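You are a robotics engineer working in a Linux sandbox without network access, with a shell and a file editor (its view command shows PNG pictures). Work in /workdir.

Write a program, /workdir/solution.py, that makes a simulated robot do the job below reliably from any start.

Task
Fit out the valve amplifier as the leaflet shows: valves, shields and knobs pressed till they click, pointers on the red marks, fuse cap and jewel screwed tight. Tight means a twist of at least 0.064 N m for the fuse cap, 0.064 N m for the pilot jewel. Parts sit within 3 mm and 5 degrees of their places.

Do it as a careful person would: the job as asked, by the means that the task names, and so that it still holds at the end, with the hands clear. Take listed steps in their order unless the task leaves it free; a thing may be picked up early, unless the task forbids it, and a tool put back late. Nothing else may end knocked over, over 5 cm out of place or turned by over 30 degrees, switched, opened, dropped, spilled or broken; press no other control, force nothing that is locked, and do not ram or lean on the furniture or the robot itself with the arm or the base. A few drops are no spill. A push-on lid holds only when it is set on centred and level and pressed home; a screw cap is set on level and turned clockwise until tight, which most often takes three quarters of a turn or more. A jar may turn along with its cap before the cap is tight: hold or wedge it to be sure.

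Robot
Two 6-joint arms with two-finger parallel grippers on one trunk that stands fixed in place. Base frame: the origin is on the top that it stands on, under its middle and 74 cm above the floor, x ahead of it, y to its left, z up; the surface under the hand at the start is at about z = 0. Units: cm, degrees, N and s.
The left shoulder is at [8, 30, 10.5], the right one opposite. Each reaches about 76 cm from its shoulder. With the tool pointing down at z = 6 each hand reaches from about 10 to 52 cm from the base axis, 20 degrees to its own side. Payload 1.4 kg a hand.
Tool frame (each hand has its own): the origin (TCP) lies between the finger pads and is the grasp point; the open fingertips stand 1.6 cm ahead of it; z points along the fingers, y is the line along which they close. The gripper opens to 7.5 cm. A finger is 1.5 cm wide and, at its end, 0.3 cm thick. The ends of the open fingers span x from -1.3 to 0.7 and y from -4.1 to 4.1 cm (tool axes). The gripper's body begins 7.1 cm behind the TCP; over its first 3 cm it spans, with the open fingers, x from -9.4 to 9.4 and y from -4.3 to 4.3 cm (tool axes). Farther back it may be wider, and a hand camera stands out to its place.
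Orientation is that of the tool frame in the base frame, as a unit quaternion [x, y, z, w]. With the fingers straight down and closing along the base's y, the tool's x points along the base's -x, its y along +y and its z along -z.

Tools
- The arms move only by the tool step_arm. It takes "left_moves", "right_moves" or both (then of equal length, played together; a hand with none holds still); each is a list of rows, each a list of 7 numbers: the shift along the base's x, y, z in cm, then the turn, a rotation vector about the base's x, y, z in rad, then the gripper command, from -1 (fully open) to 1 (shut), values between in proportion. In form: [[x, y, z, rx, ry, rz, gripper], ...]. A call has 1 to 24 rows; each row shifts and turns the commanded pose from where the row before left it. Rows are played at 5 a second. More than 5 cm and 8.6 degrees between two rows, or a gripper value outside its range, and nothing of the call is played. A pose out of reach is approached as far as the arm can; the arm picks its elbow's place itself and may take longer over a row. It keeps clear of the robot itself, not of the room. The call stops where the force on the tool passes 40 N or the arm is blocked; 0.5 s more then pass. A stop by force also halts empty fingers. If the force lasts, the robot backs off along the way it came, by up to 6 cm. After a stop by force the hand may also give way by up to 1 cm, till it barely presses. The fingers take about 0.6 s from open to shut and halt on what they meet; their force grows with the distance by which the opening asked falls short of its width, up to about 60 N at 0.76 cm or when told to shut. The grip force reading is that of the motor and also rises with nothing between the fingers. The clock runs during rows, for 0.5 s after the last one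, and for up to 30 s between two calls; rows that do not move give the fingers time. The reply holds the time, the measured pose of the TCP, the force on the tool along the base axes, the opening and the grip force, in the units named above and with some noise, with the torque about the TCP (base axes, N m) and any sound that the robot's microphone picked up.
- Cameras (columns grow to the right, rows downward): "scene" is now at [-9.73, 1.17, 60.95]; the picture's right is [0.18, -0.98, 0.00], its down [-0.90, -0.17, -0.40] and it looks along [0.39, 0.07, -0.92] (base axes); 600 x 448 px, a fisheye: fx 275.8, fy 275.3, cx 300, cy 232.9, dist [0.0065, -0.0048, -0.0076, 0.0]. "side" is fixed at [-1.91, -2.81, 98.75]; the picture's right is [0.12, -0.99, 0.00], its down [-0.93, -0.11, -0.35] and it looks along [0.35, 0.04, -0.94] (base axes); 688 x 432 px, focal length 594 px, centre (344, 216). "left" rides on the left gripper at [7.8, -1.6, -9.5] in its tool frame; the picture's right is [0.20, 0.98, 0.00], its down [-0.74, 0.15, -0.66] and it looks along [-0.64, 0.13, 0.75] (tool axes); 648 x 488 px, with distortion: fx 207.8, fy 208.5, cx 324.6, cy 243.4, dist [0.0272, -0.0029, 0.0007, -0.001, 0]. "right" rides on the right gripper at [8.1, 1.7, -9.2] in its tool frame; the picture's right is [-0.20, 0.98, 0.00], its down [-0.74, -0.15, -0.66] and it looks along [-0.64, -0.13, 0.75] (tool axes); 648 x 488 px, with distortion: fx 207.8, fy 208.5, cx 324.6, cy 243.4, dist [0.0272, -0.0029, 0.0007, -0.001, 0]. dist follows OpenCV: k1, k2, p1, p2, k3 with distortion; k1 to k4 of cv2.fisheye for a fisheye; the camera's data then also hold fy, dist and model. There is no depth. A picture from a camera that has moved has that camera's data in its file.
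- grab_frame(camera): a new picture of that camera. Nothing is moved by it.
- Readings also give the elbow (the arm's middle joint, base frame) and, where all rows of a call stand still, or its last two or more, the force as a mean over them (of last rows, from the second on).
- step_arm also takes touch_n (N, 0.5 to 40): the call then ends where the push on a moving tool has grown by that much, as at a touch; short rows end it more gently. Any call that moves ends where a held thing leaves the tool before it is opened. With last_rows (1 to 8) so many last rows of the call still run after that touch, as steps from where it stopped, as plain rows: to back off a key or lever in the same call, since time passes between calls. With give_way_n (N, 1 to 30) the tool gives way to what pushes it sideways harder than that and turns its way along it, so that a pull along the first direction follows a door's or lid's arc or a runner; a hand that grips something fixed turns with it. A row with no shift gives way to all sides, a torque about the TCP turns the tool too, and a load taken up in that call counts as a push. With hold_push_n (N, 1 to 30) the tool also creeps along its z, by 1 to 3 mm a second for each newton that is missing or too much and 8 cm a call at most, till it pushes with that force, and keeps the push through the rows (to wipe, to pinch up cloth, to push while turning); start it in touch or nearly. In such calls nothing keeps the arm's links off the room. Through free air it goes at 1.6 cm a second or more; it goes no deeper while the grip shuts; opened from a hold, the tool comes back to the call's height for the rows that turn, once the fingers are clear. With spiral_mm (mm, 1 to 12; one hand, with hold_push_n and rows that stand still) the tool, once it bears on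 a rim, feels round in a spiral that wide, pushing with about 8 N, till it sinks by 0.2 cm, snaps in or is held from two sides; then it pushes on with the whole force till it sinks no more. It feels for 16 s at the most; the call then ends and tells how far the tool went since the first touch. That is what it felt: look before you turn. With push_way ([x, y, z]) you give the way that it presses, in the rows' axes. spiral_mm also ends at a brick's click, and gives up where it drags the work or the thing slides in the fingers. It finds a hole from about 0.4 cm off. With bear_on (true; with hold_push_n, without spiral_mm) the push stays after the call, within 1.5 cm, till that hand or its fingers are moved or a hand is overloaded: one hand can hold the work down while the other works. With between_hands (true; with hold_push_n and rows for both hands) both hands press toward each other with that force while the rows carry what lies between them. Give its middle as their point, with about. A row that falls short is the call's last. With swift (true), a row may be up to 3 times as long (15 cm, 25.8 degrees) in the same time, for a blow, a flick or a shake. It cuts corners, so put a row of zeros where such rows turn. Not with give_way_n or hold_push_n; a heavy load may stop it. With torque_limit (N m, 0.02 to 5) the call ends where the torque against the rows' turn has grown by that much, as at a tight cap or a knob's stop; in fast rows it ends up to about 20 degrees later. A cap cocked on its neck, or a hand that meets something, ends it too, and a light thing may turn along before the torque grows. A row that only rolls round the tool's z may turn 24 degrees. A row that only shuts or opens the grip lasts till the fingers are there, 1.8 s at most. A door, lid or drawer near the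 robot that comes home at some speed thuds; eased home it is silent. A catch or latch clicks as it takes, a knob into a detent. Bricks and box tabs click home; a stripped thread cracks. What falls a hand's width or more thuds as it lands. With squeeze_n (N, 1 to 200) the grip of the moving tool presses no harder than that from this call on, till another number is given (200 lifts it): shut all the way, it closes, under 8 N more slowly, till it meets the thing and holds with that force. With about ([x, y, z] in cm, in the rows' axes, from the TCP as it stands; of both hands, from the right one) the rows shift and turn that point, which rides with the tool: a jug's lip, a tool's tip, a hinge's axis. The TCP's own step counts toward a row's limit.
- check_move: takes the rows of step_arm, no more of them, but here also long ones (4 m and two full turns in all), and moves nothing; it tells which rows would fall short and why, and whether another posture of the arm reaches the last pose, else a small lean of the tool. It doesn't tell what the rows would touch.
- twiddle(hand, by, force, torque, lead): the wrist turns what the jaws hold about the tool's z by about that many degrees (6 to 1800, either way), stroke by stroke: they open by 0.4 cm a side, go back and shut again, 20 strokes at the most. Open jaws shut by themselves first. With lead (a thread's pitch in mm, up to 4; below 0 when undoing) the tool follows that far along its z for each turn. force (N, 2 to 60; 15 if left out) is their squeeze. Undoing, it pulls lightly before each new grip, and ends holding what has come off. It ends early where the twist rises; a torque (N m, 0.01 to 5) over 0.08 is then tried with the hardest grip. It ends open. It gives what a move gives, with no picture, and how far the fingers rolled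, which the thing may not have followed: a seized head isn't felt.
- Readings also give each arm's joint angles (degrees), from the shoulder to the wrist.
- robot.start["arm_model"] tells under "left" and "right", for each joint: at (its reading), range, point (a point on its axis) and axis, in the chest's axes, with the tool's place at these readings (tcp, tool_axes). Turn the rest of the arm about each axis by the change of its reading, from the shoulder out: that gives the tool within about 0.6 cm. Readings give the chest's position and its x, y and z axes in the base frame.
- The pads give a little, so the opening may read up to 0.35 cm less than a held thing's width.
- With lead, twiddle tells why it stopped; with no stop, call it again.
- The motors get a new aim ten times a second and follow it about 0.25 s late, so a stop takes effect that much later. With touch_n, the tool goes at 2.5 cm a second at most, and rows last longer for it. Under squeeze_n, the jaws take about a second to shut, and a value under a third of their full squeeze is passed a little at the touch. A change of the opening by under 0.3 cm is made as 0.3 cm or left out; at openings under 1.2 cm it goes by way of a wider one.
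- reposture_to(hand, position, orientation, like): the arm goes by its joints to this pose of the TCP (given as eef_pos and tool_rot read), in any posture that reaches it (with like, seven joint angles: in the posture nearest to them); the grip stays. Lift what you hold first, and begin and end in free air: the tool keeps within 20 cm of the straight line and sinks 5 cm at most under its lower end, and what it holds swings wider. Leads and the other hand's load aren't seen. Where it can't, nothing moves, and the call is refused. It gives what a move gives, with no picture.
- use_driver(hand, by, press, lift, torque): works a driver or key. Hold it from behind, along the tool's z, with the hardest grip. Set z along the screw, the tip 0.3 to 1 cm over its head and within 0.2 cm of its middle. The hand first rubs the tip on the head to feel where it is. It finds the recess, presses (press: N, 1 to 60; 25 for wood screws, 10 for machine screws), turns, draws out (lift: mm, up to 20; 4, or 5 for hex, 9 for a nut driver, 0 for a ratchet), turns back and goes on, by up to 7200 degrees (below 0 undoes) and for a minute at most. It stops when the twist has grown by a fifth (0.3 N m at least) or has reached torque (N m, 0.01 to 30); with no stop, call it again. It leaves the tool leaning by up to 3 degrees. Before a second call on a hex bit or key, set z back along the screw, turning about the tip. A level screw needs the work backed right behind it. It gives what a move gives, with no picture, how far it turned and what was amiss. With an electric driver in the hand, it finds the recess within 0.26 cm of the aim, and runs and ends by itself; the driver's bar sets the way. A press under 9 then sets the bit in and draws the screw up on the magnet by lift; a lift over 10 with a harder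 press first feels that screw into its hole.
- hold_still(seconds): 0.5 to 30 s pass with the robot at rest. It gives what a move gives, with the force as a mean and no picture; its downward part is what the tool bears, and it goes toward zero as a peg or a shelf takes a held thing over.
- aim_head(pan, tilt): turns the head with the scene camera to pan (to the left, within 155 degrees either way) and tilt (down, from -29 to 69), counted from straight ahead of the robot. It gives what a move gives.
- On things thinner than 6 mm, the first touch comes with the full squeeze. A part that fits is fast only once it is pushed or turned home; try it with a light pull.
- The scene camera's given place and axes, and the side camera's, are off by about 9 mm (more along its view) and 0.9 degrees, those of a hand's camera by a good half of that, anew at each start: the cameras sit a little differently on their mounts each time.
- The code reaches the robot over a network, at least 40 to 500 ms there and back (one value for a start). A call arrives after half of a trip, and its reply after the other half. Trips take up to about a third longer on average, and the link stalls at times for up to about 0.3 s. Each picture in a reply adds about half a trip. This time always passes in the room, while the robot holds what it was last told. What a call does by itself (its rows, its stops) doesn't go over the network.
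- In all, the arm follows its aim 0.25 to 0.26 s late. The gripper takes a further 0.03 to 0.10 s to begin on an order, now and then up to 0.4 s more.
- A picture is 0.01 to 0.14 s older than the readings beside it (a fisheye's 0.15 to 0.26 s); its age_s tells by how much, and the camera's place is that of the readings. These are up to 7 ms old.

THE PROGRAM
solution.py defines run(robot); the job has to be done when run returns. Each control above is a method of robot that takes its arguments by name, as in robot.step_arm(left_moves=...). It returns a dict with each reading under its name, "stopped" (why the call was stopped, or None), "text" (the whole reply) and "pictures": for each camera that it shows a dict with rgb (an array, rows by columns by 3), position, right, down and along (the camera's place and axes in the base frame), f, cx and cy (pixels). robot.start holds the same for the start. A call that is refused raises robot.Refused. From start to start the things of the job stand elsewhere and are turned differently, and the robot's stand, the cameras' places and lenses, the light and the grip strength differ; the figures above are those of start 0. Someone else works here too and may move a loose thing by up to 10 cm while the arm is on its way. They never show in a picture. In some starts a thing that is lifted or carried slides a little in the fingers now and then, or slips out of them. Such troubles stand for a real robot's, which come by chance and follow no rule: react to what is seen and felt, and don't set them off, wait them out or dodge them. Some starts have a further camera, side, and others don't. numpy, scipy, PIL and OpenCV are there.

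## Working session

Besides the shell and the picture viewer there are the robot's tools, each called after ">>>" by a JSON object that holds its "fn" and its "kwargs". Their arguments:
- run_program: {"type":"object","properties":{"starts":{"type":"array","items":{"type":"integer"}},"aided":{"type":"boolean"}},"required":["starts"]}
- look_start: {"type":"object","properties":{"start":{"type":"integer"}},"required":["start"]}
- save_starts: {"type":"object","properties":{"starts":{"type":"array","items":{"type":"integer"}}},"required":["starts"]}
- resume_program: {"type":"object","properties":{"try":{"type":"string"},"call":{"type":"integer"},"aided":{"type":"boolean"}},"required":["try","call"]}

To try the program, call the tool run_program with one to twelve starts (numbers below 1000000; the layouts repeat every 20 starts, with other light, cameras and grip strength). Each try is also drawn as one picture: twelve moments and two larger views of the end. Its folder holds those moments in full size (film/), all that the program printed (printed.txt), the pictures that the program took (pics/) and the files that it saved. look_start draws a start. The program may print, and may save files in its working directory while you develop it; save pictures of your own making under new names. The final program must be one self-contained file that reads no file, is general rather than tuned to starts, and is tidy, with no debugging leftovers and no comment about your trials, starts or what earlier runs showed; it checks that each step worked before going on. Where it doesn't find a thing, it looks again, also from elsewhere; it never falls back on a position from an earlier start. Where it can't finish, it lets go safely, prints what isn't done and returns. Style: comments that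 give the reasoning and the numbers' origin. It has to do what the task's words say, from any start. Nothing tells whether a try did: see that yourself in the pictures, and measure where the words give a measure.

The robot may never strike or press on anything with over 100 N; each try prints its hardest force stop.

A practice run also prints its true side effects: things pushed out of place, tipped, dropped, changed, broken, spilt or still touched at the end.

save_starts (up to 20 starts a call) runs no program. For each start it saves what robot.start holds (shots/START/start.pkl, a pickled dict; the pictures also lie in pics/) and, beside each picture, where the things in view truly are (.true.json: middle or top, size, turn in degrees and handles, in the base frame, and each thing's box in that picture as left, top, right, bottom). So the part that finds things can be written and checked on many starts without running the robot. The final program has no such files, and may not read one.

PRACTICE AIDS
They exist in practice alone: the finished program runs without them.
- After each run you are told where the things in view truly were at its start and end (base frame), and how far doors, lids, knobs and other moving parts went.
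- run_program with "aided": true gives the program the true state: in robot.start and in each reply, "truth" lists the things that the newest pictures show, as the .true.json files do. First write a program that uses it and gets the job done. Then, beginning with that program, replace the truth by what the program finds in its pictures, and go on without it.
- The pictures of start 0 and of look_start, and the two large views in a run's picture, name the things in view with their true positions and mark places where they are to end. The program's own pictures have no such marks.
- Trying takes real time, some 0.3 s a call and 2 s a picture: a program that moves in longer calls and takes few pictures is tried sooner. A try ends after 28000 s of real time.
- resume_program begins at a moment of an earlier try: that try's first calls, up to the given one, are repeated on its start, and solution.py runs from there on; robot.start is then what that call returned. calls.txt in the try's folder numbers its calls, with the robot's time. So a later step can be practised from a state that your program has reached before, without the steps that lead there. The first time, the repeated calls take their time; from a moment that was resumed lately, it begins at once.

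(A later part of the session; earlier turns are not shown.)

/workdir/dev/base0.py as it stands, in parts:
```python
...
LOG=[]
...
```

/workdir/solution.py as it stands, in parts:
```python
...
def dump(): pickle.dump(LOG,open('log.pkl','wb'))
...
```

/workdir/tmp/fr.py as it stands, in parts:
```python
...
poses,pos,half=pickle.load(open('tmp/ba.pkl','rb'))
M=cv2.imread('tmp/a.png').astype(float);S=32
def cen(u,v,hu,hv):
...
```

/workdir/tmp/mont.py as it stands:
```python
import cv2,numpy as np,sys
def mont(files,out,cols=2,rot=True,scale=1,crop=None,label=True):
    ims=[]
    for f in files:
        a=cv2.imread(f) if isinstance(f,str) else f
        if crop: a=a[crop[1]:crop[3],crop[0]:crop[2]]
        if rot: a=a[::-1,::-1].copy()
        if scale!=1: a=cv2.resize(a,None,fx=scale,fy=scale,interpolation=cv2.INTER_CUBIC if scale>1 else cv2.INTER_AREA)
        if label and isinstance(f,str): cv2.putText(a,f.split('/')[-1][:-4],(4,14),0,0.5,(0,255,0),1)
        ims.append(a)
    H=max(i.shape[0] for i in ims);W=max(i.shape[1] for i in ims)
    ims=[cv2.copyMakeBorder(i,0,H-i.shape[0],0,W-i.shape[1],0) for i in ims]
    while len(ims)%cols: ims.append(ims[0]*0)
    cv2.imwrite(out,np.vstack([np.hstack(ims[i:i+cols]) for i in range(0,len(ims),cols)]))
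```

View /workdir/tmp/b.png

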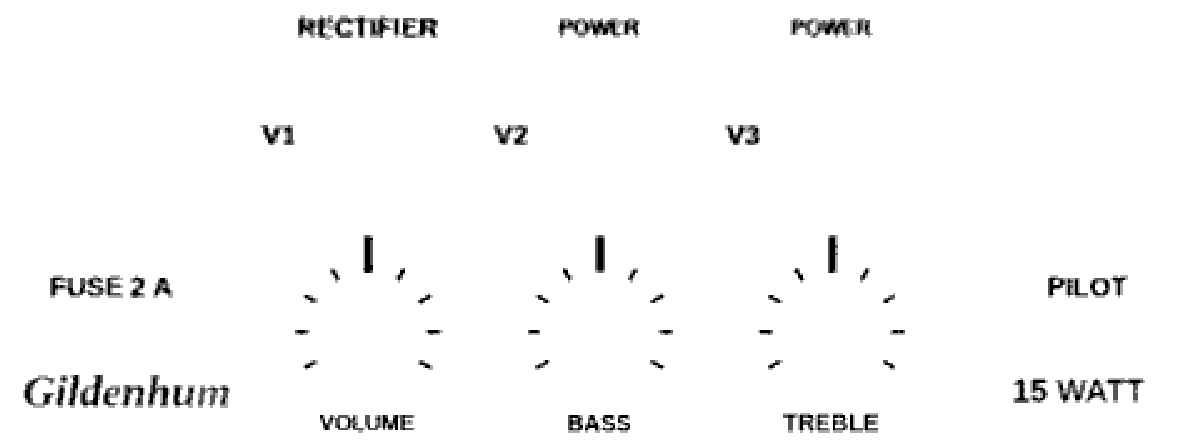

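```bash
cd /workdir; cat > dev/p1_core.py <<'E'
import base64
import itertools
import zlib

import cv2
import numpy as np
from scipy.spatial.transform import Rotation

# ---------------------------------------------------------------------------------------------
# Poses are 4 x 4 matrices, lengths are in cm. The chassis frame has its origin in the middle of
# the panel, x toward the transformers, y to the left and z up.
# ---------------------------------------------------------------------------------------------

UP = np.array([0.0, 0.0, 1.0])
MAT_Z = 1.12    # top of the job board over the table
PANEL_Z = 6.52  # the panel of the chassis, which stands on the job board


class Failed(Exception):
    """A step didn't work; the text tells what is amiss."""


def unit(v):
    return v / (np.linalg.norm(v, axis=-1, keepdims=True) + 1e-12)


def turn(vector):
    return cv2.Rodrigues(np.asarray(vector, float))[0]


def turn_of(rotation):
    return Rotation.from_matrix(rotation[:3, :3]).as_rotvec()


def yaw(degrees):
    return turn(UP * np.radians(degrees))


def wrap(degrees):
    return (degrees + 180) % 360 - 180


def pose(place, rotation=np.eye(3)):
    result = np.eye(4)
    result[:3, :3], result[:3, 3] = rotation, place
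    return result


def inverse(frame):
    return pose(-frame[:3, 3] @ frame[:3, :3], frame[:3, :3].T)


def carry(frame, points):
    return np.asarray(points, float) @ frame[:3, :3].T + frame[:3, 3]


def nudged(frame, step):
    """The frame shifted by step[:3] and turned about its own origin by step[3:], in outer axes."""
    return pose(frame[:3, 3] + step[:3], turn(step[3:]) @ frame[:3, :3])


def step_between(first, second):
    return np.r_[second[:3, 3] - first[:3, 3], turn_of(second[:3, :3] @ first[:3, :3].T)]


def raised(frame, height):
    return pose(frame[:3, 3] + UP * height, frame[:3, :3])


def pointing(tilt, heading):
    """Tool axes with the fingers `tilt` degrees off straight down, toward `heading`, jaws level."""
    return yaw(heading) @ turn([0, -np.radians(tilt), 0]) @ np.diag([-1.0, 1.0, -1.0])


class Arm:
    """Kinematics from robot.start["arm_model"], in degrees. Its third joint is a dummy."""

    JOINTS = [0, 1, 3, 4, 5, 6]

    def __init__(self, start, side):
        model, chest = start["arm_model"][side], np.array(start["chest position"])
        self.at = np.array(model["at"])[self.JOINTS]
        self.low, self.high = np.array(model["range"])[self.JOINTS].T
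        self.points = np.array(model["point"])[self.JOINTS] + chest
        self.axes = unit(np.array(model["axis"])[self.JOINTS])
        axes = Rotation.from_matrix(np.array(model["tool_axes"]).T).as_matrix()
        self.tool = pose(np.array(model["tcp"]) + chest, axes)
        self.foot = self.points[0]

    def chain(self, joints):
        """The tool's pose, and a point on each joint's axis with its direction."""
        frame, points, axes = np.eye(4), [], []
        for point, axis, angle in zip(self.points, self.axes, np.radians(joints - self.at)):
            points.append(frame[:3, :3] @ point + frame[:3, 3])
            axes.append(frame[:3, :3] @ axis)
            rotation = turn(axis * angle)
            frame = frame @ pose(point - rotation @ point, rotation)
        return frame @ self.tool, np.array(points), np.array(axes)

    def forward(self, joints):
        return self.chain(joints)[0]

    def jacobian(self, joints, at):
        """Shift (cm) of the point `at` and turn (rad), for one radian of each joint."""
        _, points, axes = self.chain(joints)
        return np.vstack([np.cross(axes, at - points).T, axes.T])

    def solve(self, goal, joints):
        """Joint angles for a pose, or None. A radian counts as 20 cm, about the hand's length."""
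        weight = np.array([1, 1, 1, 20, 20, 20.0])
        joints = np.array(joints, float)
        for _ in range(25):
            frame, points, axes = self.chain(joints)
            error = step_between(frame, goal) * weight
            if np.abs(error).max() < 2e-3:
                return joints
            slope = np.vstack([np.cross(axes, frame[:3, 3] - points).T, axes.T * 20])
            change = np.linalg.solve(slope.T @ slope + 0.02 * np.eye(6), slope.T @ error)
            joints += np.degrees(change) * min(1, 0.5 / np.abs(change).max())
        return None

    def room(self, joints):
        """Degrees to the nearest joint limit; the stretched elbow (at about 15) counts as one."""
        if joints is None:
            return -90.0
        return min((joints - self.low).min(), (self.high - joints).min(), joints[2] - 22)

    def weight_torques(self, joints):
        """Rough torque (N m) of the links' weight on each joint: it only shapes the sag."""
        frame, points, axes = self.chain(joints)
        middles = [(points[1] + points[2]) / 2, (points[2] + points[3]) / 2,
                   frame[:3, 3] - 11 * frame[:3, 2]]
        newtons = [15, 10, 12]
        return np.array([sum(newtons[k] * np.cross(middles[k] - points[j], -UP) @ axes[j] / 100
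                             for k in range(max(min(j, 3) - 1, 0), 3)) for j in range(6)])


class View:
    """A picture with its lens. `frame` is the camera's pose in the base frame (x right, y down)."""

    def __init__(self, picture):
        self.rgb = np.asarray(picture["rgb"], np.float32)
        self.focal = np.array([picture["f"], picture.get("fy", picture["f"])], float)
        self.centre = np.array([picture["cx"], picture["cy"]], float)
        self.dist = np.array(picture.get("dist", np.zeros(5)), float)
        self.fisheye = picture.get("model") == "fisheye"
        axes = np.array([picture["right"], picture["down"], picture["along"]], float).T
        self.given = pose(picture["position"], Rotation.from_matrix(axes).as_matrix())
        self.frame = self.given
        self.marks = 0  # how many marks of the panel's print placed this view

    def pixels(self, points, frame=None):
        frame = self.frame if frame is None else frame
        local = (np.asarray(points, float) - frame[:3, 3]) @ frame[:3, :3]
        if self.fisheye:
            radius = np.hypot(local[..., 0], local[..., 1]) + 1e-9
            angle = np.arctan2(radius, local[..., 2])
            bent = angle * np.polyval(np.r_[self.dist[::-1], 1], angle ** 2)
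            return local[..., :2] * (bent / radius)[..., None] * self.focal + self.centre
        k1, k2, p1, p2, k3 = self.dist
        depth = np.maximum(local[..., 2], 1e-3)
        x, y = local[..., 0] / depth, local[..., 1] / depth
        r2 = np.minimum(x * x + y * y, 5)  # beyond the picture's corners the polynomial folds back
        gain = 1 + r2 * (k1 + r2 * (k2 + r2 * k3))
        bent = np.stack([x * gain + 2 * p1 * x * y + p2 * (r2 + 2 * x * x),
                         y * gain + p1 * (r2 + 2 * y * y) + 2 * p2 * x * y], -1)
        return bent * self.focal + self.centre

    def pixel_slopes(self, points, frame):
        """Pixels, and how they move with a small step (see nudged) of the camera."""
        pixels = self.pixels(points, frame)
        moved = [self.pixels(points, nudged(frame, step)) for step in 1e-5 * np.eye(6)]
        return pixels, (np.stack(moved, -1) - pixels[..., None]) / 1e-5

    def inside(self, pixels, margin=2):
        size = np.array(self.rgb.shape[1::-1]) - 1
        return ((pixels > margin) & (pixels < size - margin)).all(-1)

    def sample(self, pixels, image=None, how=cv2.INTER_CUBIC):
        """The picture (or an image of its size) at an array of pixels with two leading axes."""
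        where = np.clip(pixels, -10, 5000).astype(np.float32)
        image = self.rgb if image is None else image
        return cv2.remap(image, where, None, how, borderMode=cv2.BORDER_REPLICATE)


def level_grid(x_range, y_range, z, per_cm):
    """Points of a level plane as a map seen from the robot: rows toward -x, columns toward -y."""
    xs = x_range[1] - (np.arange(round((x_range[1] - x_range[0]) * per_cm)) + 0.5) / per_cm
    ys = y_range[1] - (np.arange(round((y_range[1] - y_range[0]) * per_cm)) + 0.5) / per_cm
    return np.stack(np.broadcast_arrays(xs[:, None], ys[None, :], z), -1)


E
cat > dev/p2_panel.py <<'E'
# ---------------------------------------------------------------------------------------------
# The arms' readings are millimetres and degrees off, so the hand cameras are placed by the
# lettering and dials on the panel, and each such fix teaches a model of the arms' errors.
# ---------------------------------------------------------------------------------------------

# The panel's print from x = 3 to -8 and y = 15 to -15 cm: 16 pixels a cm, 2 bits of ink a pixel.
PRINT_PER_CM = 16
PRINT = np.frombuffer(zlib.decompress(base64.b64decode("""
@PRINT@
""")), np.uint8)
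PRINT = (PRINT[:, None] >> np.array([6, 4, 2, 0]) & 3).reshape(176, 480).astype(np.float32) / 3

# Marks on the print as (x, y, half height, half width). Whole words can be told apart from afar;
# small pieces stay usable where a finger or a part hides their neighbours.
ROWS_Y = (5.8, 0.0, -5.8)
WORDS = ([(2.3, 5.8, 0.4, 1.95), (-4.17, 12.2, 0.5, 1.8), (-4.17, -12.2, 0.5, 1.3),
          (-6.8, 11.85, 0.6, 2.8), (-6.8, -11.95, 0.5, 1.9)]
         + [(2.3, y, 0.4, 1.2) for y in ROWS_Y[1:]]
         + [(-7.55, y, 0.38, 1.35) for y in ROWS_Y]
         + [(-0.4, y + 2.3, 0.45, 0.55) for y in ROWS_Y]
         + [(-3.5, y, 0.8, 1.25) for y in ROWS_Y])
PIECES = ([(2.3, y, 0.4, 0.7) for y in (7.0, 5.8, 4.6, 0.55, -0.55, -5.25, -6.35)]
          + [(-4.17, y, 0.45, 0.9) for y in (13.0, 11.3, -12.2)]
          + [(-6.8, y, 0.55, 0.95) for y in (13.6, 11.85, 10.1, -11.1, -12.8)]
          + [(-7.55, y + side, 0.38, 0.7) for y in ROWS_Y for side in (-0.6, 0.6)]
          + [(-0.4, y + 2.3, 0.42, 0.5) for y in ROWS_Y]
          + [(-3.3, y, 0.65, 0.4) for y in ROWS_Y]
          + [(x, y + side * dy, 0.35, 0.4) for y in ROWS_Y for side in (-1, 1)
             for x, dy in ((-3.87, 0.83), (-4.47, 1.43), (-5.3, 1.65), (-6.13, 1.43))])


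def peak_offset(before, at, after):
    """Where a parabola through three samples has its top, counted from the middle one."""
    return 0.5 * (before - after) / np.minimum(before - 2 * at + after, -1e-9)


def match_print(view, camera, marks, reach, peaks):
    """Looks for marks within `reach` cm of where the camera (in the chassis frame) would see them.

    Gives the marks' numbers, their points on the panel and the pixels where they were found.
    """
    scale, pad = PRINT_PER_CM, int(reach * PRINT_PER_CM) + 1
    edge = (pad + 8) / scale
    grid = level_grid((-8 - edge, 3 + edge), (-15 - edge, 15 + edge), 0, scale)
    pixels = view.pixels(grid, camera)
    green = cv2.GaussianBlur(view.sample(pixels, view.rgb[..., 1].copy()), (0, 0), 0.6)
    # Ink is the share of light missing against the paper nearby, so shadows drop out.
    paper = cv2.morphologyEx(cv2.GaussianBlur(green, (0, 0), 0.8), cv2.MORPH_CLOSE, np.ones((9, 9)))
    ink = np.clip(1 - (green + 4) / (paper + 4), -0.1, 1)
    sheet = cv2.copyMakeBorder(PRINT, *[pad + 8] * 4, cv2.BORDER_CONSTANT)
    taps = np.stack(np.meshgrid(np.arange(-6, 7), np.arange(-6, 7), indexing="ij"), -1)
    found = []
    for number, (x, y, high, wide) in enumerate(marks):
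        row, col = int((3 + edge - x) * scale), int((15 + edge - y) * scale)
        high, wide = int(high * scale), int(wide * scale)
        slope = np.stack([pixels[row + 1, col], pixels[row, col + 1]], 1) - pixels[row, col, :, None]
        coarsest = np.linalg.svd(slope, compute_uv=False)[1] * scale  # pixels a cm
        if not view.inside(pixels[row, col], 4) or coarsest < 2.5:
            continue
        # Blur the print as the camera does: by about 0.7 of its pixels.
        blur = np.exp(-0.5 * np.sum((taps @ slope.T) ** 2, -1) / 0.7 ** 2).astype(np.float32)
        patch = sheet[row - high - 6:row + high + 7, col - wide - 6:col + wide + 7]
        patch = cv2.filter2D(patch, -1, blur / blur.sum())[6:-6, 6:-6]
        area = ink[row - high - pad:row + high + pad + 1, col - wide - pad:col + wide + pad + 1]
        score = cv2.matchTemplate(area, patch, cv2.TM_CCOEFF_NORMED)
        for _ in range(peaks):
            v, u = np.unravel_index(score.argmax(), score.shape)
            if score[v, u] < (0.5 if peaks > 1 else 0.68):
                break
            contrast = area[v:v + 2 * high + 1, u:u + 2 * wide + 1].std() / patch.std()
            if 0 < min(u, v) and max(u, v) < 2 * pad and 0.25 < contrast < 2:
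                shift = np.array([v + peak_offset(*score[v - 1:v + 2, u]) - pad,
                                  u + peak_offset(*score[v, u - 1:u + 2]) - pad, 0]) / scale
                found.append((number, grid[row, col], view.pixels(grid[row, col] - shift, camera)))
            score[max(v - 5, 0):v + 6, max(u - 8, 0):u + 9] = 0
    return [np.array(column) for column in zip(*found)] if found else [np.zeros(0)] * 3


class Calibration:
    """A Kalman filter over both arms' errors and the chassis' place.

    For each arm: joint offsets (rad), sag (rad per N m), the camera's seat on the hand (cm and
    rad, tool axes) and a rest that holds only near the present pose (cm and rad, base axes).
    """

    OFFSET, SAG, SEAT, REST = (slice(6 * k, 6 * k + 6) for k in range(4))
    FIRST = {"left": 0, "right": 24}
    CHASSIS = slice(48, 51)
    REST_SPREAD = np.r_[[0.15] * 3, np.radians([0.35] * 3)]

    def __init__(self, arms, seats):
        self.arms, self.seats = arms, seats
        # The spreads follow the task's figures: 2 to 6 degrees at the tool, 5 mm at the camera.
        spread = np.r_[np.radians([1, 1.5, 1.5, 2, 2, 2]), np.radians([0.1, 0.3, 0.3, 0.5, 0.5, 0.1]),
                       [0.5] * 3, np.radians([0.6] * 3), self.REST_SPREAD]
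        self.state = np.zeros(51)
        self.cover = np.diag(np.r_[spread, spread, 0, 0, 0] ** 2)
        self.last_seen = {}

    def set_chassis(self, x, y, degrees, spread):
        self.state[self.CHASSIS] = x, y, np.radians(degrees)
        self.cover[self.CHASSIS, :] = self.cover[:, self.CHASSIS] = 0
        self.cover[self.CHASSIS, self.CHASSIS] = np.diag([spread, spread, spread / 25]) ** 2

    def chassis(self, state=None):
        x, y, angle = (self.state if state is None else state)[self.CHASSIS]
        return pose([x, y, PANEL_Z], turn(UP * angle))

    def kept(self, side, read):
        """The share of the rest that still holds: it fades over some 8 cm or 25 degrees."""
        step = step_between(self.last_seen.get(side, read), read)
        return np.exp(-np.linalg.norm(step[:3]) / 8 - np.linalg.norm(step[3:]) / 0.45)

    def tool(self, side, read, joints, state=None):
        """The tool's true pose for a reading."""
        own = (self.state if state is None else state)[self.FIRST[side]:]
        arm = self.arms[side]
        error = own[self.OFFSET] + own[self.SAG] * arm.weight_torques(joints)
        true = arm.forward(joints + np.degrees(error)) @ inverse(arm.forward(joints)) @ read
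        return nudged(true, own[self.REST] * self.kept(side, read))

    def seat(self, side, state=None):
        """The camera's true pose in the tool frame."""
        own = (self.state if state is None else state)[self.FIRST[side]:]
        return nudged(self.seats[side], own[self.SEAT])

    def camera(self, side, read, joints, state):
        """The camera's pose in the chassis frame, and its step for a change of the state."""
        tool, chassis = self.tool(side, read, joints, state), self.chassis(state)
        camera, arm = tool @ self.seat(side, state), self.arms[side]
        slope = np.zeros((6, 51))
        own = slope[:, self.FIRST[side]:]
        own[:, self.OFFSET] = arm.jacobian(joints, camera[:3, 3])
        own[:, self.SAG] = own[:, self.OFFSET] * arm.weight_torques(joints)
        own[:, self.SEAT] = np.kron(np.eye(2), tool[:3, :3])
        own[:, self.REST] = np.eye(6)
        own[:3, 21:24] = np.cross(np.eye(3), camera[:3, 3] - tool[:3, 3]).T
        slope[:2, 48:50] = -np.eye(2)
        slope[:, 50] = -np.r_[np.cross(UP, camera[:3, 3] - chassis[:3, 3]), UP]
        return inverse(chassis) @ camera, np.kron(np.eye(2), chassis[:3, :3].T) @ slope

    def updated(self, model, seen, noise, state):
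        """State and covariance after pixels `seen`; model(state) gives pixels and their slopes."""
        for lenience in (8, 4, 2, 2):
            pixels, slope = model(state)
            miss = np.linalg.norm(seen - pixels, axis=1)
            spread = np.repeat(noise ** 2 + (miss / lenience) ** 2 + (miss > 6 * lenience * noise) * 1e4, 2)
            slope = slope.reshape(-1, 51)
            gain = np.linalg.solve(slope @ self.cover @ slope.T + np.diag(spread), slope @ self.cover).T
            state = self.state + gain @ ((seen - pixels).ravel() + slope @ (state - self.state))
        cover = self.cover - gain @ slope @ self.cover
        return state, (cover + cover.T) / 2

    def place(self, view, side, joints):
        """Sets the view's true pose, from the panel's print as far as it is in sight."""
        read = view.given @ inverse(self.seats[side])
        rest = np.arange(51)[self.FIRST[side]:][self.REST]
        fade = np.ones(51)
        fade[rest] = 0.9 * self.kept(side, read)
        self.state, self.cover = self.state * fade, self.cover * np.outer(fade, fade)
        self.cover[rest, rest] += (1 - fade[rest] ** 2) * self.REST_SPREAD ** 2
        self.cover[self.CHASSIS, self.CHASSIS] += np.diag([0.01, 0.01, 0.0004]) ** 2
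        self.last_seen[side] = read

        def model(points):
            def predict(state):
                camera, slope = self.camera(side, read, joints, state)
                pixels, moves = view.pixel_slopes(points, camera)
                return pixels, moves @ slope
            return predict

        state = self.guess_from_words(view, model, self.camera(side, read, joints, self.state)[0])
        for reach in (0.4, 0.25):
            _, points, seen = match_print(view, self.camera(side, read, joints, state)[0], PIECES, reach, 1)
            if len(points) < 4:
                view.marks = 0
                break
            state, cover = self.updated(model(points), seen, 0.25, state)
            view.marks = int((np.linalg.norm(model(points)(state)[0] - seen, axis=1) < 0.8).sum())
        if view.marks >= max(4, 0.6 * len(points)):
            self.state, self.cover = state, cover
        else:
            view.marks = 0
        view.chassis = self.chassis()
        view.frame = view.chassis @ self.camera(side, read, joints, self.state)[0]
        return view

    def guess_from_words(self, view, model, camera):
        """A first state: the one that three whole words suggest and most others agree with."""
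        numbers, points, seen = match_print(view, camera, WORDS, 3.5, 2)
        if len(set(numbers)) < 3:
            return self.state
        pixels, slope = model(points)(self.state)
        flat, miss = slope.reshape(-1, 51), (seen - pixels).ravel()
        joint = flat @ self.cover @ flat.T
        best, best_state = 3.0, self.state
        for trio in itertools.combinations(range(len(points)), 3):
            if len(set(numbers[list(trio)])) < 3:
                continue
            rows = (2 * np.array(trio)[:, None] + [0, 1]).ravel()
            pull = np.linalg.solve(joint[np.ix_(rows, rows)] + 0.7 * np.eye(6), miss[rows])
            left = np.linalg.norm((miss - joint[:, rows] @ pull).reshape(-1, 2), axis=1)
            score = np.exp(-(left / 3) ** 2).sum() - pull @ miss[rows] / 40
            if score > best:
                best, best_state = score, self.state + self.cover @ flat[rows].T @ pull
        return best_state


E
cat > dev/build.py <<'E'
import sys,textwrap,glob
src=''.join(open(f).read() for f in sorted(glob.glob('/workdir/dev/p[0-9]_*.py')))
src=src.replace('@PRINT@','\n'.join(textwrap.wrap(open('/workdir/tmp/print.txt').read(),96)))
open('/workdir/dev/lib.py','w').write(src)
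extra=''.join(open(f).read() for f in sys.argv[1:])
open('/workdir/solution.py','w').write((src+extra).rstrip()+'\n')
E
python3 dev/build.py; cat > tmp/t1.py <<'E'
import sys,time;sys.path.insert(0,'dev')
from lib import *
import pickle
np.set_printoptions(precision=2,suppress=True,linewidth=200)
L=pickle.load(open('runs/004_start6/log.pkl','rb'));PC=pickle.load(open('tmp/pc2.pkl','rb'))
st=pickle.load(open('shots/6/start.pkl','rb'))
arms={h:Arm(st,h) for h in('left','right')}
seats={h:inverse(pose(st[h+'_eef_pos'],Rotation.from_quat(st[h+'_tool_rot']).as_matrix()))@View(st['pictures'][h]).given for h in arms}
C=Calibration(arms,seats);C.set_chassis(33.5,1,1,1.5)
t0=time.time();out=[]
for i in [6,29]+list(range(48)):
    l=L[i];v=View(l['pic']);pre=C.camera(l['h'],v.given@inverse(seats[l['h']]),l['q'],C.state)[0]
    C.place(v,l['h'],l['q']);T=inverse(v.chassis)@v.frame;d=step_between(pre,T)
    s=f"{i}:{v.marks} inn {np.linalg.norm(d[:3]):.2f},{np.degrees(np.linalg.norm(d[3:])):.2f}"
    if i in PC: d=step_between(pose(PC[i][1],PC[i][0]),T);s+=f" ba {np.linalg.norm(d[:3]):.2f},{np.degrees(np.linalg.norm(d[3:])):.2f}"
    out.append(s)
print(' | '.join(out));print((time.time()-t0)/50,C.state[48:],C.state[12:15],C.state[36:39],np.sqrt(np.diag(C.cover))[12:15])
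pickle.dump(C.state,open('tmp/state6.pkl','wb'))
E
python3 tmp/t1.py
```

```text
6:49 inn 1.11,1.80 ba 0.01,0.05 | 29:44 inn 2.24,2.83 ba 0.02,0.06 | 0:0 inn 0.00,0.00 | 1:0 inn 0.00,0.00 | 2:6 inn 0.21,0.27 | 3:19 inn 0.08,0.04 ba 0.02,0.04 | 4:26 inn 0.04,0.07 ba 0.02,0.06 | 5:46 inn 0.07,0.08 ba 0.01,0.03 | 6:49 inn 0.03,0.09 ba 0.01,0.04 | 7:46 inn 0.16,0.44 ba 0.01,0.01 | 8:48 inn 0.06,0.25 ba 0.01,0.03 | 9:51 inn 0.08,0.15 ba 0.02,0.05 | 10:48 inn 0.11,0.33 ba 0.01,0.02 | 11:45 inn 0.21,0.40 ba 0.00,0.02 | 12:50 inn 0.13,0.16 ba 0.01,0.02 | 13:50 inn 0.01,0.07 ba 0.01,0.02 | 14:43 inn 0.14,0.31 ba 0.01,0.04 | 15:38 inn 0.16,0.48 ba 0.02,0.08 | 16:41 inn 0.16,0.14 ba 0.01,0.03 | 17:37 inn 0.13,0.55 ba 0.01,0.05 | 18:39 inn 0.12,0.62 ba 0.04,0.14 | 19:31 inn 0.10,0.40 ba 0.01,0.01 | 20:13 inn 0.16,0.34 | 21:20 inn 0.03,0.21 ba 0.03,0.08 | 22:0 inn 0.00,0.00 | 23:12 inn 0.34,0.41 | 24:0 inn 0.00,0.01 | 25:5 inn 0.08,0.07 | 26:13 inn 0.12,0.40 | 27:35 inn 0.12,0.25 ba 0.01,0.03 | 28:44 inn 0.09,0.23 ba 0.01,0.04 | 29:44 inn 0.08,0.23 ba 0.03,0.10 | 30:47 inn 0.05,0.32 ba 0.01,0.01 | 31:51 inn 0.09,0.33 ba 0.01,0.04 | 32:49 inn 0.12,0.25 ba 0.01,0.03 | 33:38 inn 0.17,0.33 ba 0.02,0.06 | 34:44 inn 0.16,0.16 ba 0.01,0.03 | 35:47 inn 0.07,0.07 ba 0.00,0.02 | 36:47 inn 0.14,0.26 ba 0.01,0.03 | 37:43 inn 0.20,0.61 ba 0.02,0.06 | 38:41 inn 0.22,0.35 ba 0.01,0.04 | 39:35 inn 0.23,0.75 | 40:33 inn 0.23,0.64 ba 0.02,0.08 | 41:20 inn 0.20,0.40 ba 0.02,0.06 | 42:5 inn 0.24,0.29 | 43:8 inn 0.13,0.34 | 44:19 inn 0.03,0.04 ba 0.06,0.13 | 45:8 inn 0.05,0.08 | 46:19 inn 0.01,0.01 ba 0.04,0.12 | 47:9 inn 0.04,0.07
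0.16355766773223876 [32.42  1.47 -0.02] [ 0.75 -0.14  0.05] [-0.06  0.29 -0.1 ] [0.1  0.15 0.16]
```

```bash
cd /workdir; cat > dev/s3.py <<'E'


import pickle
def run(robot):
    st=robot.start;LOG=[]
    cmd={h:pose(st[h+'_eef_pos'],Rotation.from_quat(st[h+'_tool_rot']).as_matrix()) for h in('left','right')}
    def go(h,p,t,a,g=-1):
        T=pose(p,pointing(t,a));d=step_between(cmd[h],T);n=int(max(np.linalg.norm(d[:3])/2,np.linalg.norm(d[3:])/.1))+1
        rows=[[*(d/n),g]]*n+[[0]*6+[g]]*2
        while rows: r=robot.step_arm(**{h+'_moves':rows[:24]});rows=rows[24:]
        if 'out of reach' in r['text'] or r['stopped']: print(h,p,t,a,'short')
        cmd[h]=T
        LOG.append(dict(h=h,q=np.array(r[h+'_joint angles'])[Arm.JOINTS],pic=robot.grab_frame(camera=h)['pictures'][h],w=r[h+'_gripper_width']))
    for h,s in(('left',1),('right',-1)):
        go(h,[36,s*29.5,16],12,0)
    for h,s in(('left',1),('right',-1)):
        for p,t,a in (([30,12,15],2,0),([31,6,14.5],3,-50),([31,6,14.5],3,-100),([31,6,14.5],3,-25),([31,6,14.5],3,25),([31,6,14.5],3,65),([31,6,14.5],3,0),([28,4,14],25,0),([28,4,14],25,-60),([30,4,12],0,0),([36,3,12],12,0),([37,4,11],6,0),([37,0,12],14,0),([30,12,15],2,0)):
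            go(h,[p[0],2+s*(p[1]-2),p[2]],t+(2 if s<0 else 0),s*a)
        go(h,[34,s*29,16],12,0)
    pickle.dump(LOG,open('log.pkl','wb'))
E
python3 dev/build.py dev/s3.py
```

```text
(no output)
```

>>> {"fn": "run_program", "kwargs": {"starts": [13,15,16]}}

```text
start 13: the program ran to its end; ended at 88 s after 64 calls; force stops 0; side effects: none; picture: runs/006_start13/film.png
truly, at the start (base frame, cm): amplifier chassis middle [32.5, 2.0, 6.4], turned -90.0 degrees; mains fuse middle [34.5, 33.0, 2.7], turned -90.0 degrees; rectifier valve middle [34.5, 26.5, 5.6], turned -90.0 degrees; power valve middle [41.0, 33.0, 6.3], turned -90.0 degrees; power valve middle [41.0, 26.5, 6.3], turned -90.0 degrees; preamp valve middle [41.5, -21.5, 3.8], turned -90.0 degrees; preamp valve middle [41.5, -26.5, 3.8], turned -90.0 degrees; preamp valve middle [41.5, -31.5, 3.8], turned -90.0 degrees; valve shield middle [34.0, -19.5, 4.0], turned -90.0 degrees; valve shield middle [34.0, -25.7, 4.0], turned -90.0 degrees; valve shield middle [34.0, -31.9, 4.0], turned -90.0 degrees; fuse cap middle [26.8, 32.0, 2.5], turned -90.0 degrees; pilot jewel middle [26.8, 25.5, 2.1], turned -90.0 degrees; pointer knob middle [27.0, -19.1, 2.2], turned -55.0 degrees; pointer knob middle [26.9, -25.6, 2.2], turned -140.0 degrees; pointer knob middle [27.0, -31.5, 2.2], turned -75.0 degrees
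truly, at the end (base frame, cm): amplifier chassis middle [32.5, 2.0, 6.4], turned -90.0 degrees; mains fuse middle [34.5, 33.0, 2.7], turned -90.0 degrees; rectifier valve middle [34.5, 26.5, 5.6], turned -90.0 degrees; power valve middle [41.0, 33.0, 6.3], turned -90.0 degrees; power valve middle [41.0, 26.5, 6.3], turned -90.0 degrees; preamp valve middle [41.5, -21.5, 3.8], turned -90.0 degrees; preamp valve middle [41.5, -26.5, 3.8], turned -90.0 degrees; preamp valve middle [41.5, -31.5, 3.8], turned -90.0 degrees; valve shield middle [34.0, -19.5, 4.0], turned -90.0 degrees; valve shield middle [34.0, -25.7, 4.0], turned -90.0 degrees; valve shield middle [34.0, -31.9, 4.0], turned -90.0 degrees; fuse cap middle [26.8, 32.0, 2.5], turned -90.0 degrees; pilot jewel middle [26.8, 25.5, 2.1], turned -90.0 degrees; pointer knob middle [27.0, -19.1, 2.2], turned -55.0 degrees; pointer knob middle [26.9, -25.6, 2.2], turned -140.0 degrees; pointer knob middle [27.0, -31.5, 2.2], turned -75.0 degrees

start 15: the program ran to its end; ended at 119 s after 64 calls; force stops 0; side effects: none; picture: runs/006_start15/film.png
truly, at the start (base frame, cm): amplifier chassis middle [32.5, 2.0, 6.4], turned -90.0 degrees; mains fuse middle [34.5, 33.0, 2.7], turned -90.0 degrees; rectifier valve middle [34.5, 26.5, 5.6], turned -90.0 degrees; power valve middle [41.0, 33.0, 6.3], turned -90.0 degrees; power valve middle [41.0, 26.5, 6.3], turned -90.0 degrees; preamp valve middle [41.5, -21.5, 3.8], turned -90.0 degrees; preamp valve middle [41.5, -26.5, 3.8], turned -90.0 degrees; preamp valve middle [41.5, -31.5, 3.8], turned -90.0 degrees; valve shield middle [34.0, -19.5, 4.0], turned -90.0 degrees; valve shield middle [34.0, -25.7, 4.0], turned -90.0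 degrees; valve shield middle [34.0, -31.9, 4.0], turned -90.0 degrees; fuse cap middle [26.8, 32.0, 2.5], turned -90.0 degrees; pilot jewel middle [26.8, 25.5, 2.1], turned -90.0 degrees; pointer knob middle [27.0, -19.1, 2.2], turned -55.0 degrees; pointer knob middle [26.9, -25.6, 2.2], turned -140.0 degrees; pointer knob middle [27.0, -31.5, 2.2], turned -75.0 degrees
truly, at the end (base frame, cm): amplifier chassis middle [32.5, 2.0, 6.4], turned -90.0 degrees; mains fuse middle [34.5, 33.0, 2.7], turned -90.0 degrees; rectifier valve middle [34.5, 26.5, 5.6], turned -90.0 degrees; power valve middle [41.0, 33.0, 6.3], turned -90.0 degrees; power valve middle [41.0, 26.5, 6.3], turned -90.0 degrees; preamp valve middle [41.5, -21.5, 3.8], turned -90.0 degrees; preamp valve middle [41.5, -26.5, 3.8], turned -90.0 degrees; preamp valve middle [41.5, -31.5, 3.8], turned -90.0 degrees; valve shield middle [34.0, -19.5, 4.0], turned -90.0 degrees; valve shield middle [34.0, -25.7, 4.0], turned -90.0 degrees; valve shield middle [34.0, -31.9, 4.0], turned -90.0 degrees; fuse cap middle [26.8, 32.0, 2.5], turned -90.0 degrees; pilot jewel middle [26.8, 25.5, 2.1], turned -90.0 degrees; pointer knob middle [27.0, -19.1, 2.2], turned -55.0 degrees; pointer knob middle [26.9, -25.6, 2.2], turned -140.0 degrees; pointer knob middle [27.0, -31.5, 2.2], turned -75.0 degrees

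start 16: the program ran to its end; ended at 96 s after 64 calls; force stops 0; side effects: none; picture: runs/006_start16/film.png
truly, at the start (base frame, cm): amplifier chassis middle [32.5, 2.0, 6.4], turned -90.0 degrees; mains fuse middle [34.5, 33.0, 2.7], turned -90.0 degrees; rectifier valve middle [34.5, 26.5, 5.6], turned -90.0 degrees; power valve middle [41.0, 33.0, 6.3], turned -90.0 degrees; power valve middle [41.0, 26.5, 6.3], turned -90.0 degrees; preamp valve middle [41.5, -21.5, 3.8], turned -90.0 degrees; preamp valve middle [41.5, -26.5, 3.8], turned -90.0 degrees; preamp valve middle [41.5, -31.5, 3.8], turned -90.0 degrees; valve shield middle [34.0, -19.5, 4.0], turned -90.0 degrees; valve shield middle [34.0, -25.7, 4.0], turned -90.0 degrees; valve shield middle [34.0, -31.9, 4.0], turned -90.0 degrees; fuse cap middle [26.8, 32.0, 2.5], turned -90.0 degrees; pilot jewel middle [26.8, 25.5, 2.1], turned -90.0 degrees; pointer knob middle [27.0, -19.1, 2.2], turned -55.0 degrees; pointer knob middle [26.9, -25.6, 2.2], turned -140.0 degrees; pointer knob middle [27.0, -31.5, 2.2], turned -75.0 degrees
truly, at the end (base frame, cm): amplifier chassis middle [32.5, 2.0, 6.4], turned -90.0 degrees; mains fuse middle [34.5, 33.0, 2.7], turned -90.0 degrees; rectifier valve middle [34.5, 26.5, 5.6], turned -90.0 degrees; power valve middle [41.0, 33.0, 6.3], turned -90.0 degrees; power valve middle [41.0, 26.5, 6.3], turned -90.0 degrees; preamp valve middle [41.5, -21.5, 3.8], turned -90.0 degrees; preamp valve middle [41.5, -26.5, 3.8], turned -90.0 degrees; preamp valve middle [41.5, -31.5, 3.8], turned -90.0 degrees; valve shield middle [34.0, -19.5, 4.0], turned -90.0 degrees; valve shield middle [34.0, -25.7, 4.0], turned -90.0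 degrees; valve shield middle [34.0, -31.9, 4.0], turned -90.0 degrees; fuse cap middle [26.8, 32.0, 2.5], turned -90.0 degrees; pilot jewel middle [26.8, 25.5, 2.1], turned -90.0 degrees; pointer knob middle [27.0, -19.1, 2.2], turned -55.0 degrees; pointer knob middle [26.9, -25.6, 2.2], turned -140.0 degrees; pointer knob middle [27.0, -31.5, 2.2], turned -75.0 degrees
```

```bash
cd /workdir; cat > tmp/t2.py <<'E'
import sys,time;sys.path.insert(0,'dev')
from lib import *
import pickle
sys.path.insert(0,'tmp')
from mont import mont
np.set_printoptions(precision=2,suppress=True,linewidth=200)
def tips(views,seat):
    bright=np.max([cv2.GaussianBlur(v.rgb.mean(2),(0,0),.5) for v in views],0);v=views[0];out=[]
    for s in(-1,1):
        tip,root=v.pixels([[-.3,s*3.9,1.6],[-.3,s*4.1,-1.4]],seat);d=unit(tip-root);n=d[::-1]*[1,-1]
        a,b=np.meshgrid(np.arange(-35,22,.2),np.arange(-30,30,.2),indexing='ij')
        px=tip+a[...,None]*d+b[...,None]*n;g=v.sample(px,bright)
        lo,hi=np.percentile(g,[3,60]);_,lab=cv2.connectedComponents((g<(lo+hi)/2).astype(np.uint8))
        k=np.bincount(lab[0][lab[0]>0]).argmax();m=lab==k;end=a[m].max()
        out.append(tip+d*end+n*b[m&(a>end-2)].mean())
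    return np.array(out),bright
ims=[];res=[]
for s in (13,15,16):
    L=pickle.load(open(f'runs/006_start{s}/log.pkl','rb'));st=pickle.load(open(f'shots/{s}/start.pkl','rb'))
    arms={h:Arm(st,h) for h in('left','right')}
    seats={h:inverse(pose(st[h+'_eef_pos'],Rotation.from_quat(st[h+'_tool_rot']).as_matrix()))@View(st['pictures'][h]).given for h in arms}
    C=Calibration(arms,seats);C.set_chassis(32.5,2,0,1.);V={'left':[],'right':[]}
    for l in L[2:]:
        v=C.place(View(l['pic']),l['h'],l['q']);V[l['h']].append(v)
    for h in V:
        seat=C.seat(h);t,br=tips(V[h][:7],seat);v=V[h][0]
        from scipy.optimize import least_squares
        f=lambda x:(v.pixels([[x[0],x[1]-x[2],1.6],[x[0],x[1]+x[2],1.6]],seat)-t).ravel()
        r=least_squares(f,[0,0,3.9]);o=C.FIRST[h]
        print(s,h,[v.marks for v in V[h]],'seat',seats[h][:3,3],C.state[o+12:o+15],np.degrees(C.state[o+15:o+18]),'sd',np.sqrt(np.diag(C.cover))[o+12:o+15],'tip',r.x,r.fun, v.focal)
        a=cv2.resize(br[200:290,240:410],None,fx=2,fy=2).astype(np.uint8);a=cv2.cvtColor(a,8)
        for p in t: cv2.circle(a,tuple(((p-[240,200]+.5)*2).astype(int)),1,(0,0,255),-1)
        ims.append(a)
    print(C.state[48:])
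mont(ims,'tmp/b.png',3)
E
python3 tmp/t2.py
```

```text
13 left [47, 50, 47, 49, 44, 39, 50, 49, 45, 51, 36, 25, 26, 46, 0] seat [ 7.79 -1.59 -9.52] [ 0.43  0.03 -0.09] [-0.02 -0.41 -0.2 ] sd [0.08 0.14 0.23] tip [ 0.58 -0.04  3.88] [ 0.02 -0.12 -0.02  0.13] [207.8 208.5]
13 right [47, 48, 47, 49, 42, 35, 50, 49, 43, 49, 28, 19, 17, 47, 0] seat [ 7.83  1.6  -9.49] [-0.46 -0.17 -0.14] [ 0.28 -0.03 -0.02] sd [0.08 0.14 0.22] tip [0.69 0.02 3.85] [-0.04 -0.24  0.04  0.22] [207.8 208.5]
[32.64  2.19  0.01]
15 left [47, 50, 46, 49, 47, 41, 51, 48, 45, 51, 43, 34, 31, 46, 0] seat [ 7.8  -1.65 -9.5 ] [ 1.05 -0.24 -0.36] [-0.15  0.21  0.1 ] sd [0.08 0.15 0.22] tip [ 0.62 -0.07  3.86] [-0.04  0.26  0.05 -0.28] [207.8 208.5]
15 right [47, 48, 45, 49, 43, 37, 51, 48, 44, 48, 29, 18, 16, 49, 0] seat [ 7.76  1.61 -9.48] [-0.61 -0.16  0.6 ] [-0.37 -0.51 -0.11] sd [0.08 0.13 0.23] tip [0.57 0.03 3.88] [-0.07 -0.37  0.06  0.35] [207.8 208.5]
[33.13  2.82  0.03]
16 left [47, 50, 46, 49, 45, 41, 51, 48, 43, 47, 35, 30, 28, 48, 0] seat [ 7.8  -1.66 -9.5 ] [ 0.4  -0.3   0.06] [-0.28  0.13 -0.17] sd [0.08 0.14 0.23] tip [ 0.57 -0.04  3.89] [-0.04  0.22  0.04 -0.23] [207.8 208.5]
16 right [44, 47, 47, 49, 42, 32, 50, 48, 43, 50, 31, 20, 19, 43, 0] seat [ 7.77  1.62 -9.46] [ 0.09 -0.1  -0.06] [-0.24 -0.15  0.02] sd [0.08 0.14 0.22] tip [0.56 0.09 3.9 ] [ 0.07  0.4  -0.07 -0.37] [207.8 208.5]
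[32.97  1.43 -0.02]
```

View /workdir/tmp/b.png

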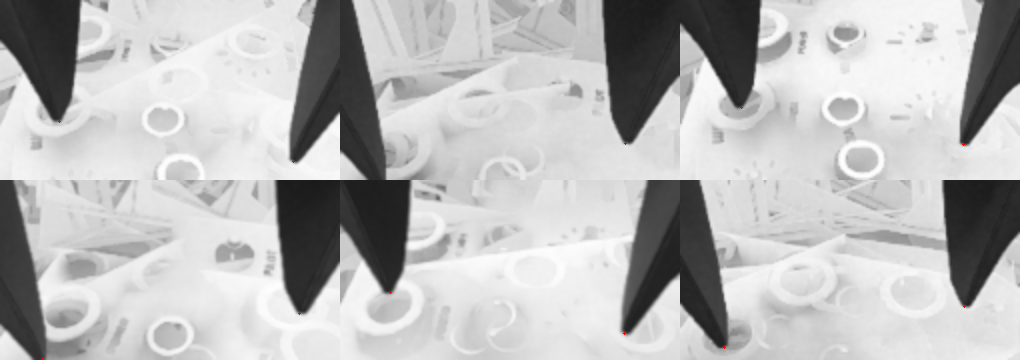

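```bash
cd /workdir; python3 - <<'E'
s=open('dev/p2_panel.py').read()
s=s.replace('''    def guess_from_words(self''','''    def learn_fingertips(self, side, views):
        """Ties the camera to the grip, from views with fully open jaws before changing ground.

        Only the fingers are dark in all of them, so the brightest of each pixel outlines them.
        """
        bright = np.max([cv2.GaussianBlur(view.rgb.mean(2), (0, 0), 0.5) for view in views], 0)
        tips = np.array([[0.6, -3.88, 1.6], [0.6, 3.88, 1.6]])  # the corners toward the camera
        along, across = np.meshgrid(np.arange(-35, 22, 0.2), np.arange(-30, 30, 0.2), indexing="ij")
        seen = []
        for tip in tips:
            end, root = views[0].pixels([tip, tip - [0.6, 0, 3]], self.seat(side))
            way = unit(end - root)
            normal = way[::-1] * [1, -1]
            grey = views[0].sample(end + along[..., None] * way + across[..., None] * normal, bright)
            labels = cv2.connectedComponents(np.uint8(grey < np.percentile(grey, [3, 60]).mean()))[1]
            finger = labels == np.bincount(labels[0], labels[0] > 0).argmax()
            last = along[finger].max()
            seen.append(end + way * last + normal * across[finger & (along > last - 2)].mean())

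        def predict(state):
            pixels, moves = views[0].pixel_slopes(tips, self.seat(side, state))
            slope = np.zeros((2, 2, 51))
            slope[..., self.FIRST[side]:][..., self.SEAT] = moves
            return pixels, slope

        if np.abs(predict(self.state)[0] - seen).max() > 12:
            return False
        self.state, self.cover = self.updated(predict, np.array(seen), 0.4, self.state)
        return True

    def guess_from_words(self''')
open('dev/p2_panel.py','w').write(s)
E
python3 dev/build.py; cat > tmp/t3.py <<'E'
import sys,time;sys.path.insert(0,'dev');sys.path.insert(0,'tmp')
from lib import *
import pickle
from mont import mont
L=pickle.load(open('runs/004_start6/log.pkl','rb'));st=pickle.load(open('shots/6/start.pkl','rb'))
arms={h:Arm(st,h) for h in('left','right')}
seats={h:inverse(pose(st[h+'_eef_pos'],Rotation.from_quat(st[h+'_tool_rot']).as_matrix()))@View(st['pictures'][h]).given for h in arms}
C=Calibration(arms,seats);C.set_chassis(32.5,2,0,1.);V={'left':[],'right':[]}
for l in L[5:20]+L[27:41]: V[l['h']].append(C.place(View(l['pic']),l['h'],l['q']))
for h in V: print(C.learn_fingertips(h,V[h]))
M=pickle.load(open('runs/005_start6/log.pkl','rb'))
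a,b=[C.place(View(l['pic']),l['h'],l['q']) for l in M[:2]]
T=b.chassis@inverse(a.chassis)@a.frame@inverse(C.seat('left'));ims=[]
for y in(-3.9,0):
    X=np.stack(np.broadcast_arrays(np.arange(14,-10,-.04)[None,:],y,np.arange(-14,3,.04)[:,None]),-1)
    im=b.sample(b.pixels(carry(T,X)));im=np.ascontiguousarray((255*(np.clip(im,0,255)/255)**.45).astype(np.uint8)[...,::-1])
    for x in range(-10,14,2):
        for z in range(-14,3,2): cv2.circle(im,(int((14-x)*25),int((z+14)*25)),2 if x or z else 4,(0,255,0),-1)
    ims.append(im)
mont(ims,'tmp/b.png',2,rot=False)
E
python3 tmp/t3.py
```

```text
True
True
```

View /workdir/tmp/b.png

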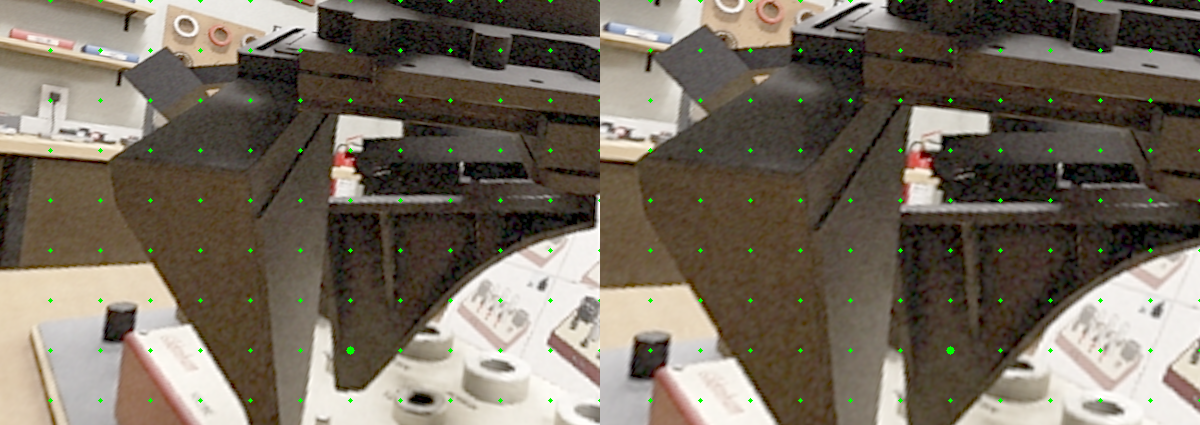

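```bash
cd /workdir
cat > tmp/t4.py <<'E'
exec(open('tmp/t3.py').read().split('M=pickle')[0])
def side(i,c,h=9,w=2.3,s=45):
    l=L[i];v=C.place(View(l['pic']),l['h'],l['q']);F=inverse(v.chassis)@v.frame
    c=np.array([c[0],c[1],MAT_Z-PANEL_Z]);d=c-F[:3,3];n=unit(np.cross(d,UP))
    a=np.arange(-w,w,1/s);z=np.arange(h,-1,-1/s)
    X=c+a[None,:,None]*n+z[:,None,None]*UP
    im=v.sample(v.pixels(X,F));im=np.ascontiguousarray((255*(np.clip(im,0,255)/255)**.6).astype(np.uint8)[...,::-1])
    for k in range(int(h)+1): cv2.line(im,(0,int((h-k)*s)),(8,int((h-k)*s)),(0,255,0),1)
    for k in (-1,0,1): cv2.line(im,(int((w+k)*s),im.shape[0]-8),(int((w+k)*s),im.shape[0]),(0,255,0),1)
    cv2.putText(im,f'{np.degrees(np.arctan2(-d[2]-3,np.hypot(*d[:2]))):.0f}',(12,14),0,.5,(0,255,0));return im
mont([side(20,(2,24.5),10),side(16,(2,24.5),10),side(20,(8.5,24.5),10),side(20,(2,31),10),side(42,(1.5,-21.5),10),side(25,(9,-28.5),10)],'tmp/a.png',6,rot=False)
mont([side(20,(-5.7,30),4),side(20,(-5.7,23.5),4),side(42,(-5.5,-21.1),4),side(38,(-5.5,-21.1),4),side(25,(-5.6,-27.6),4),side(22,(-5.6,-27.6),4)],'tmp/b.png',6,rot=False)
cv2.imwrite('tmp/b.png',np.vstack([cv2.imread('tmp/a.png'),cv2.imread('tmp/b.png')]))
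E
python3 tmp/t4.py
```

```text
True
True
```

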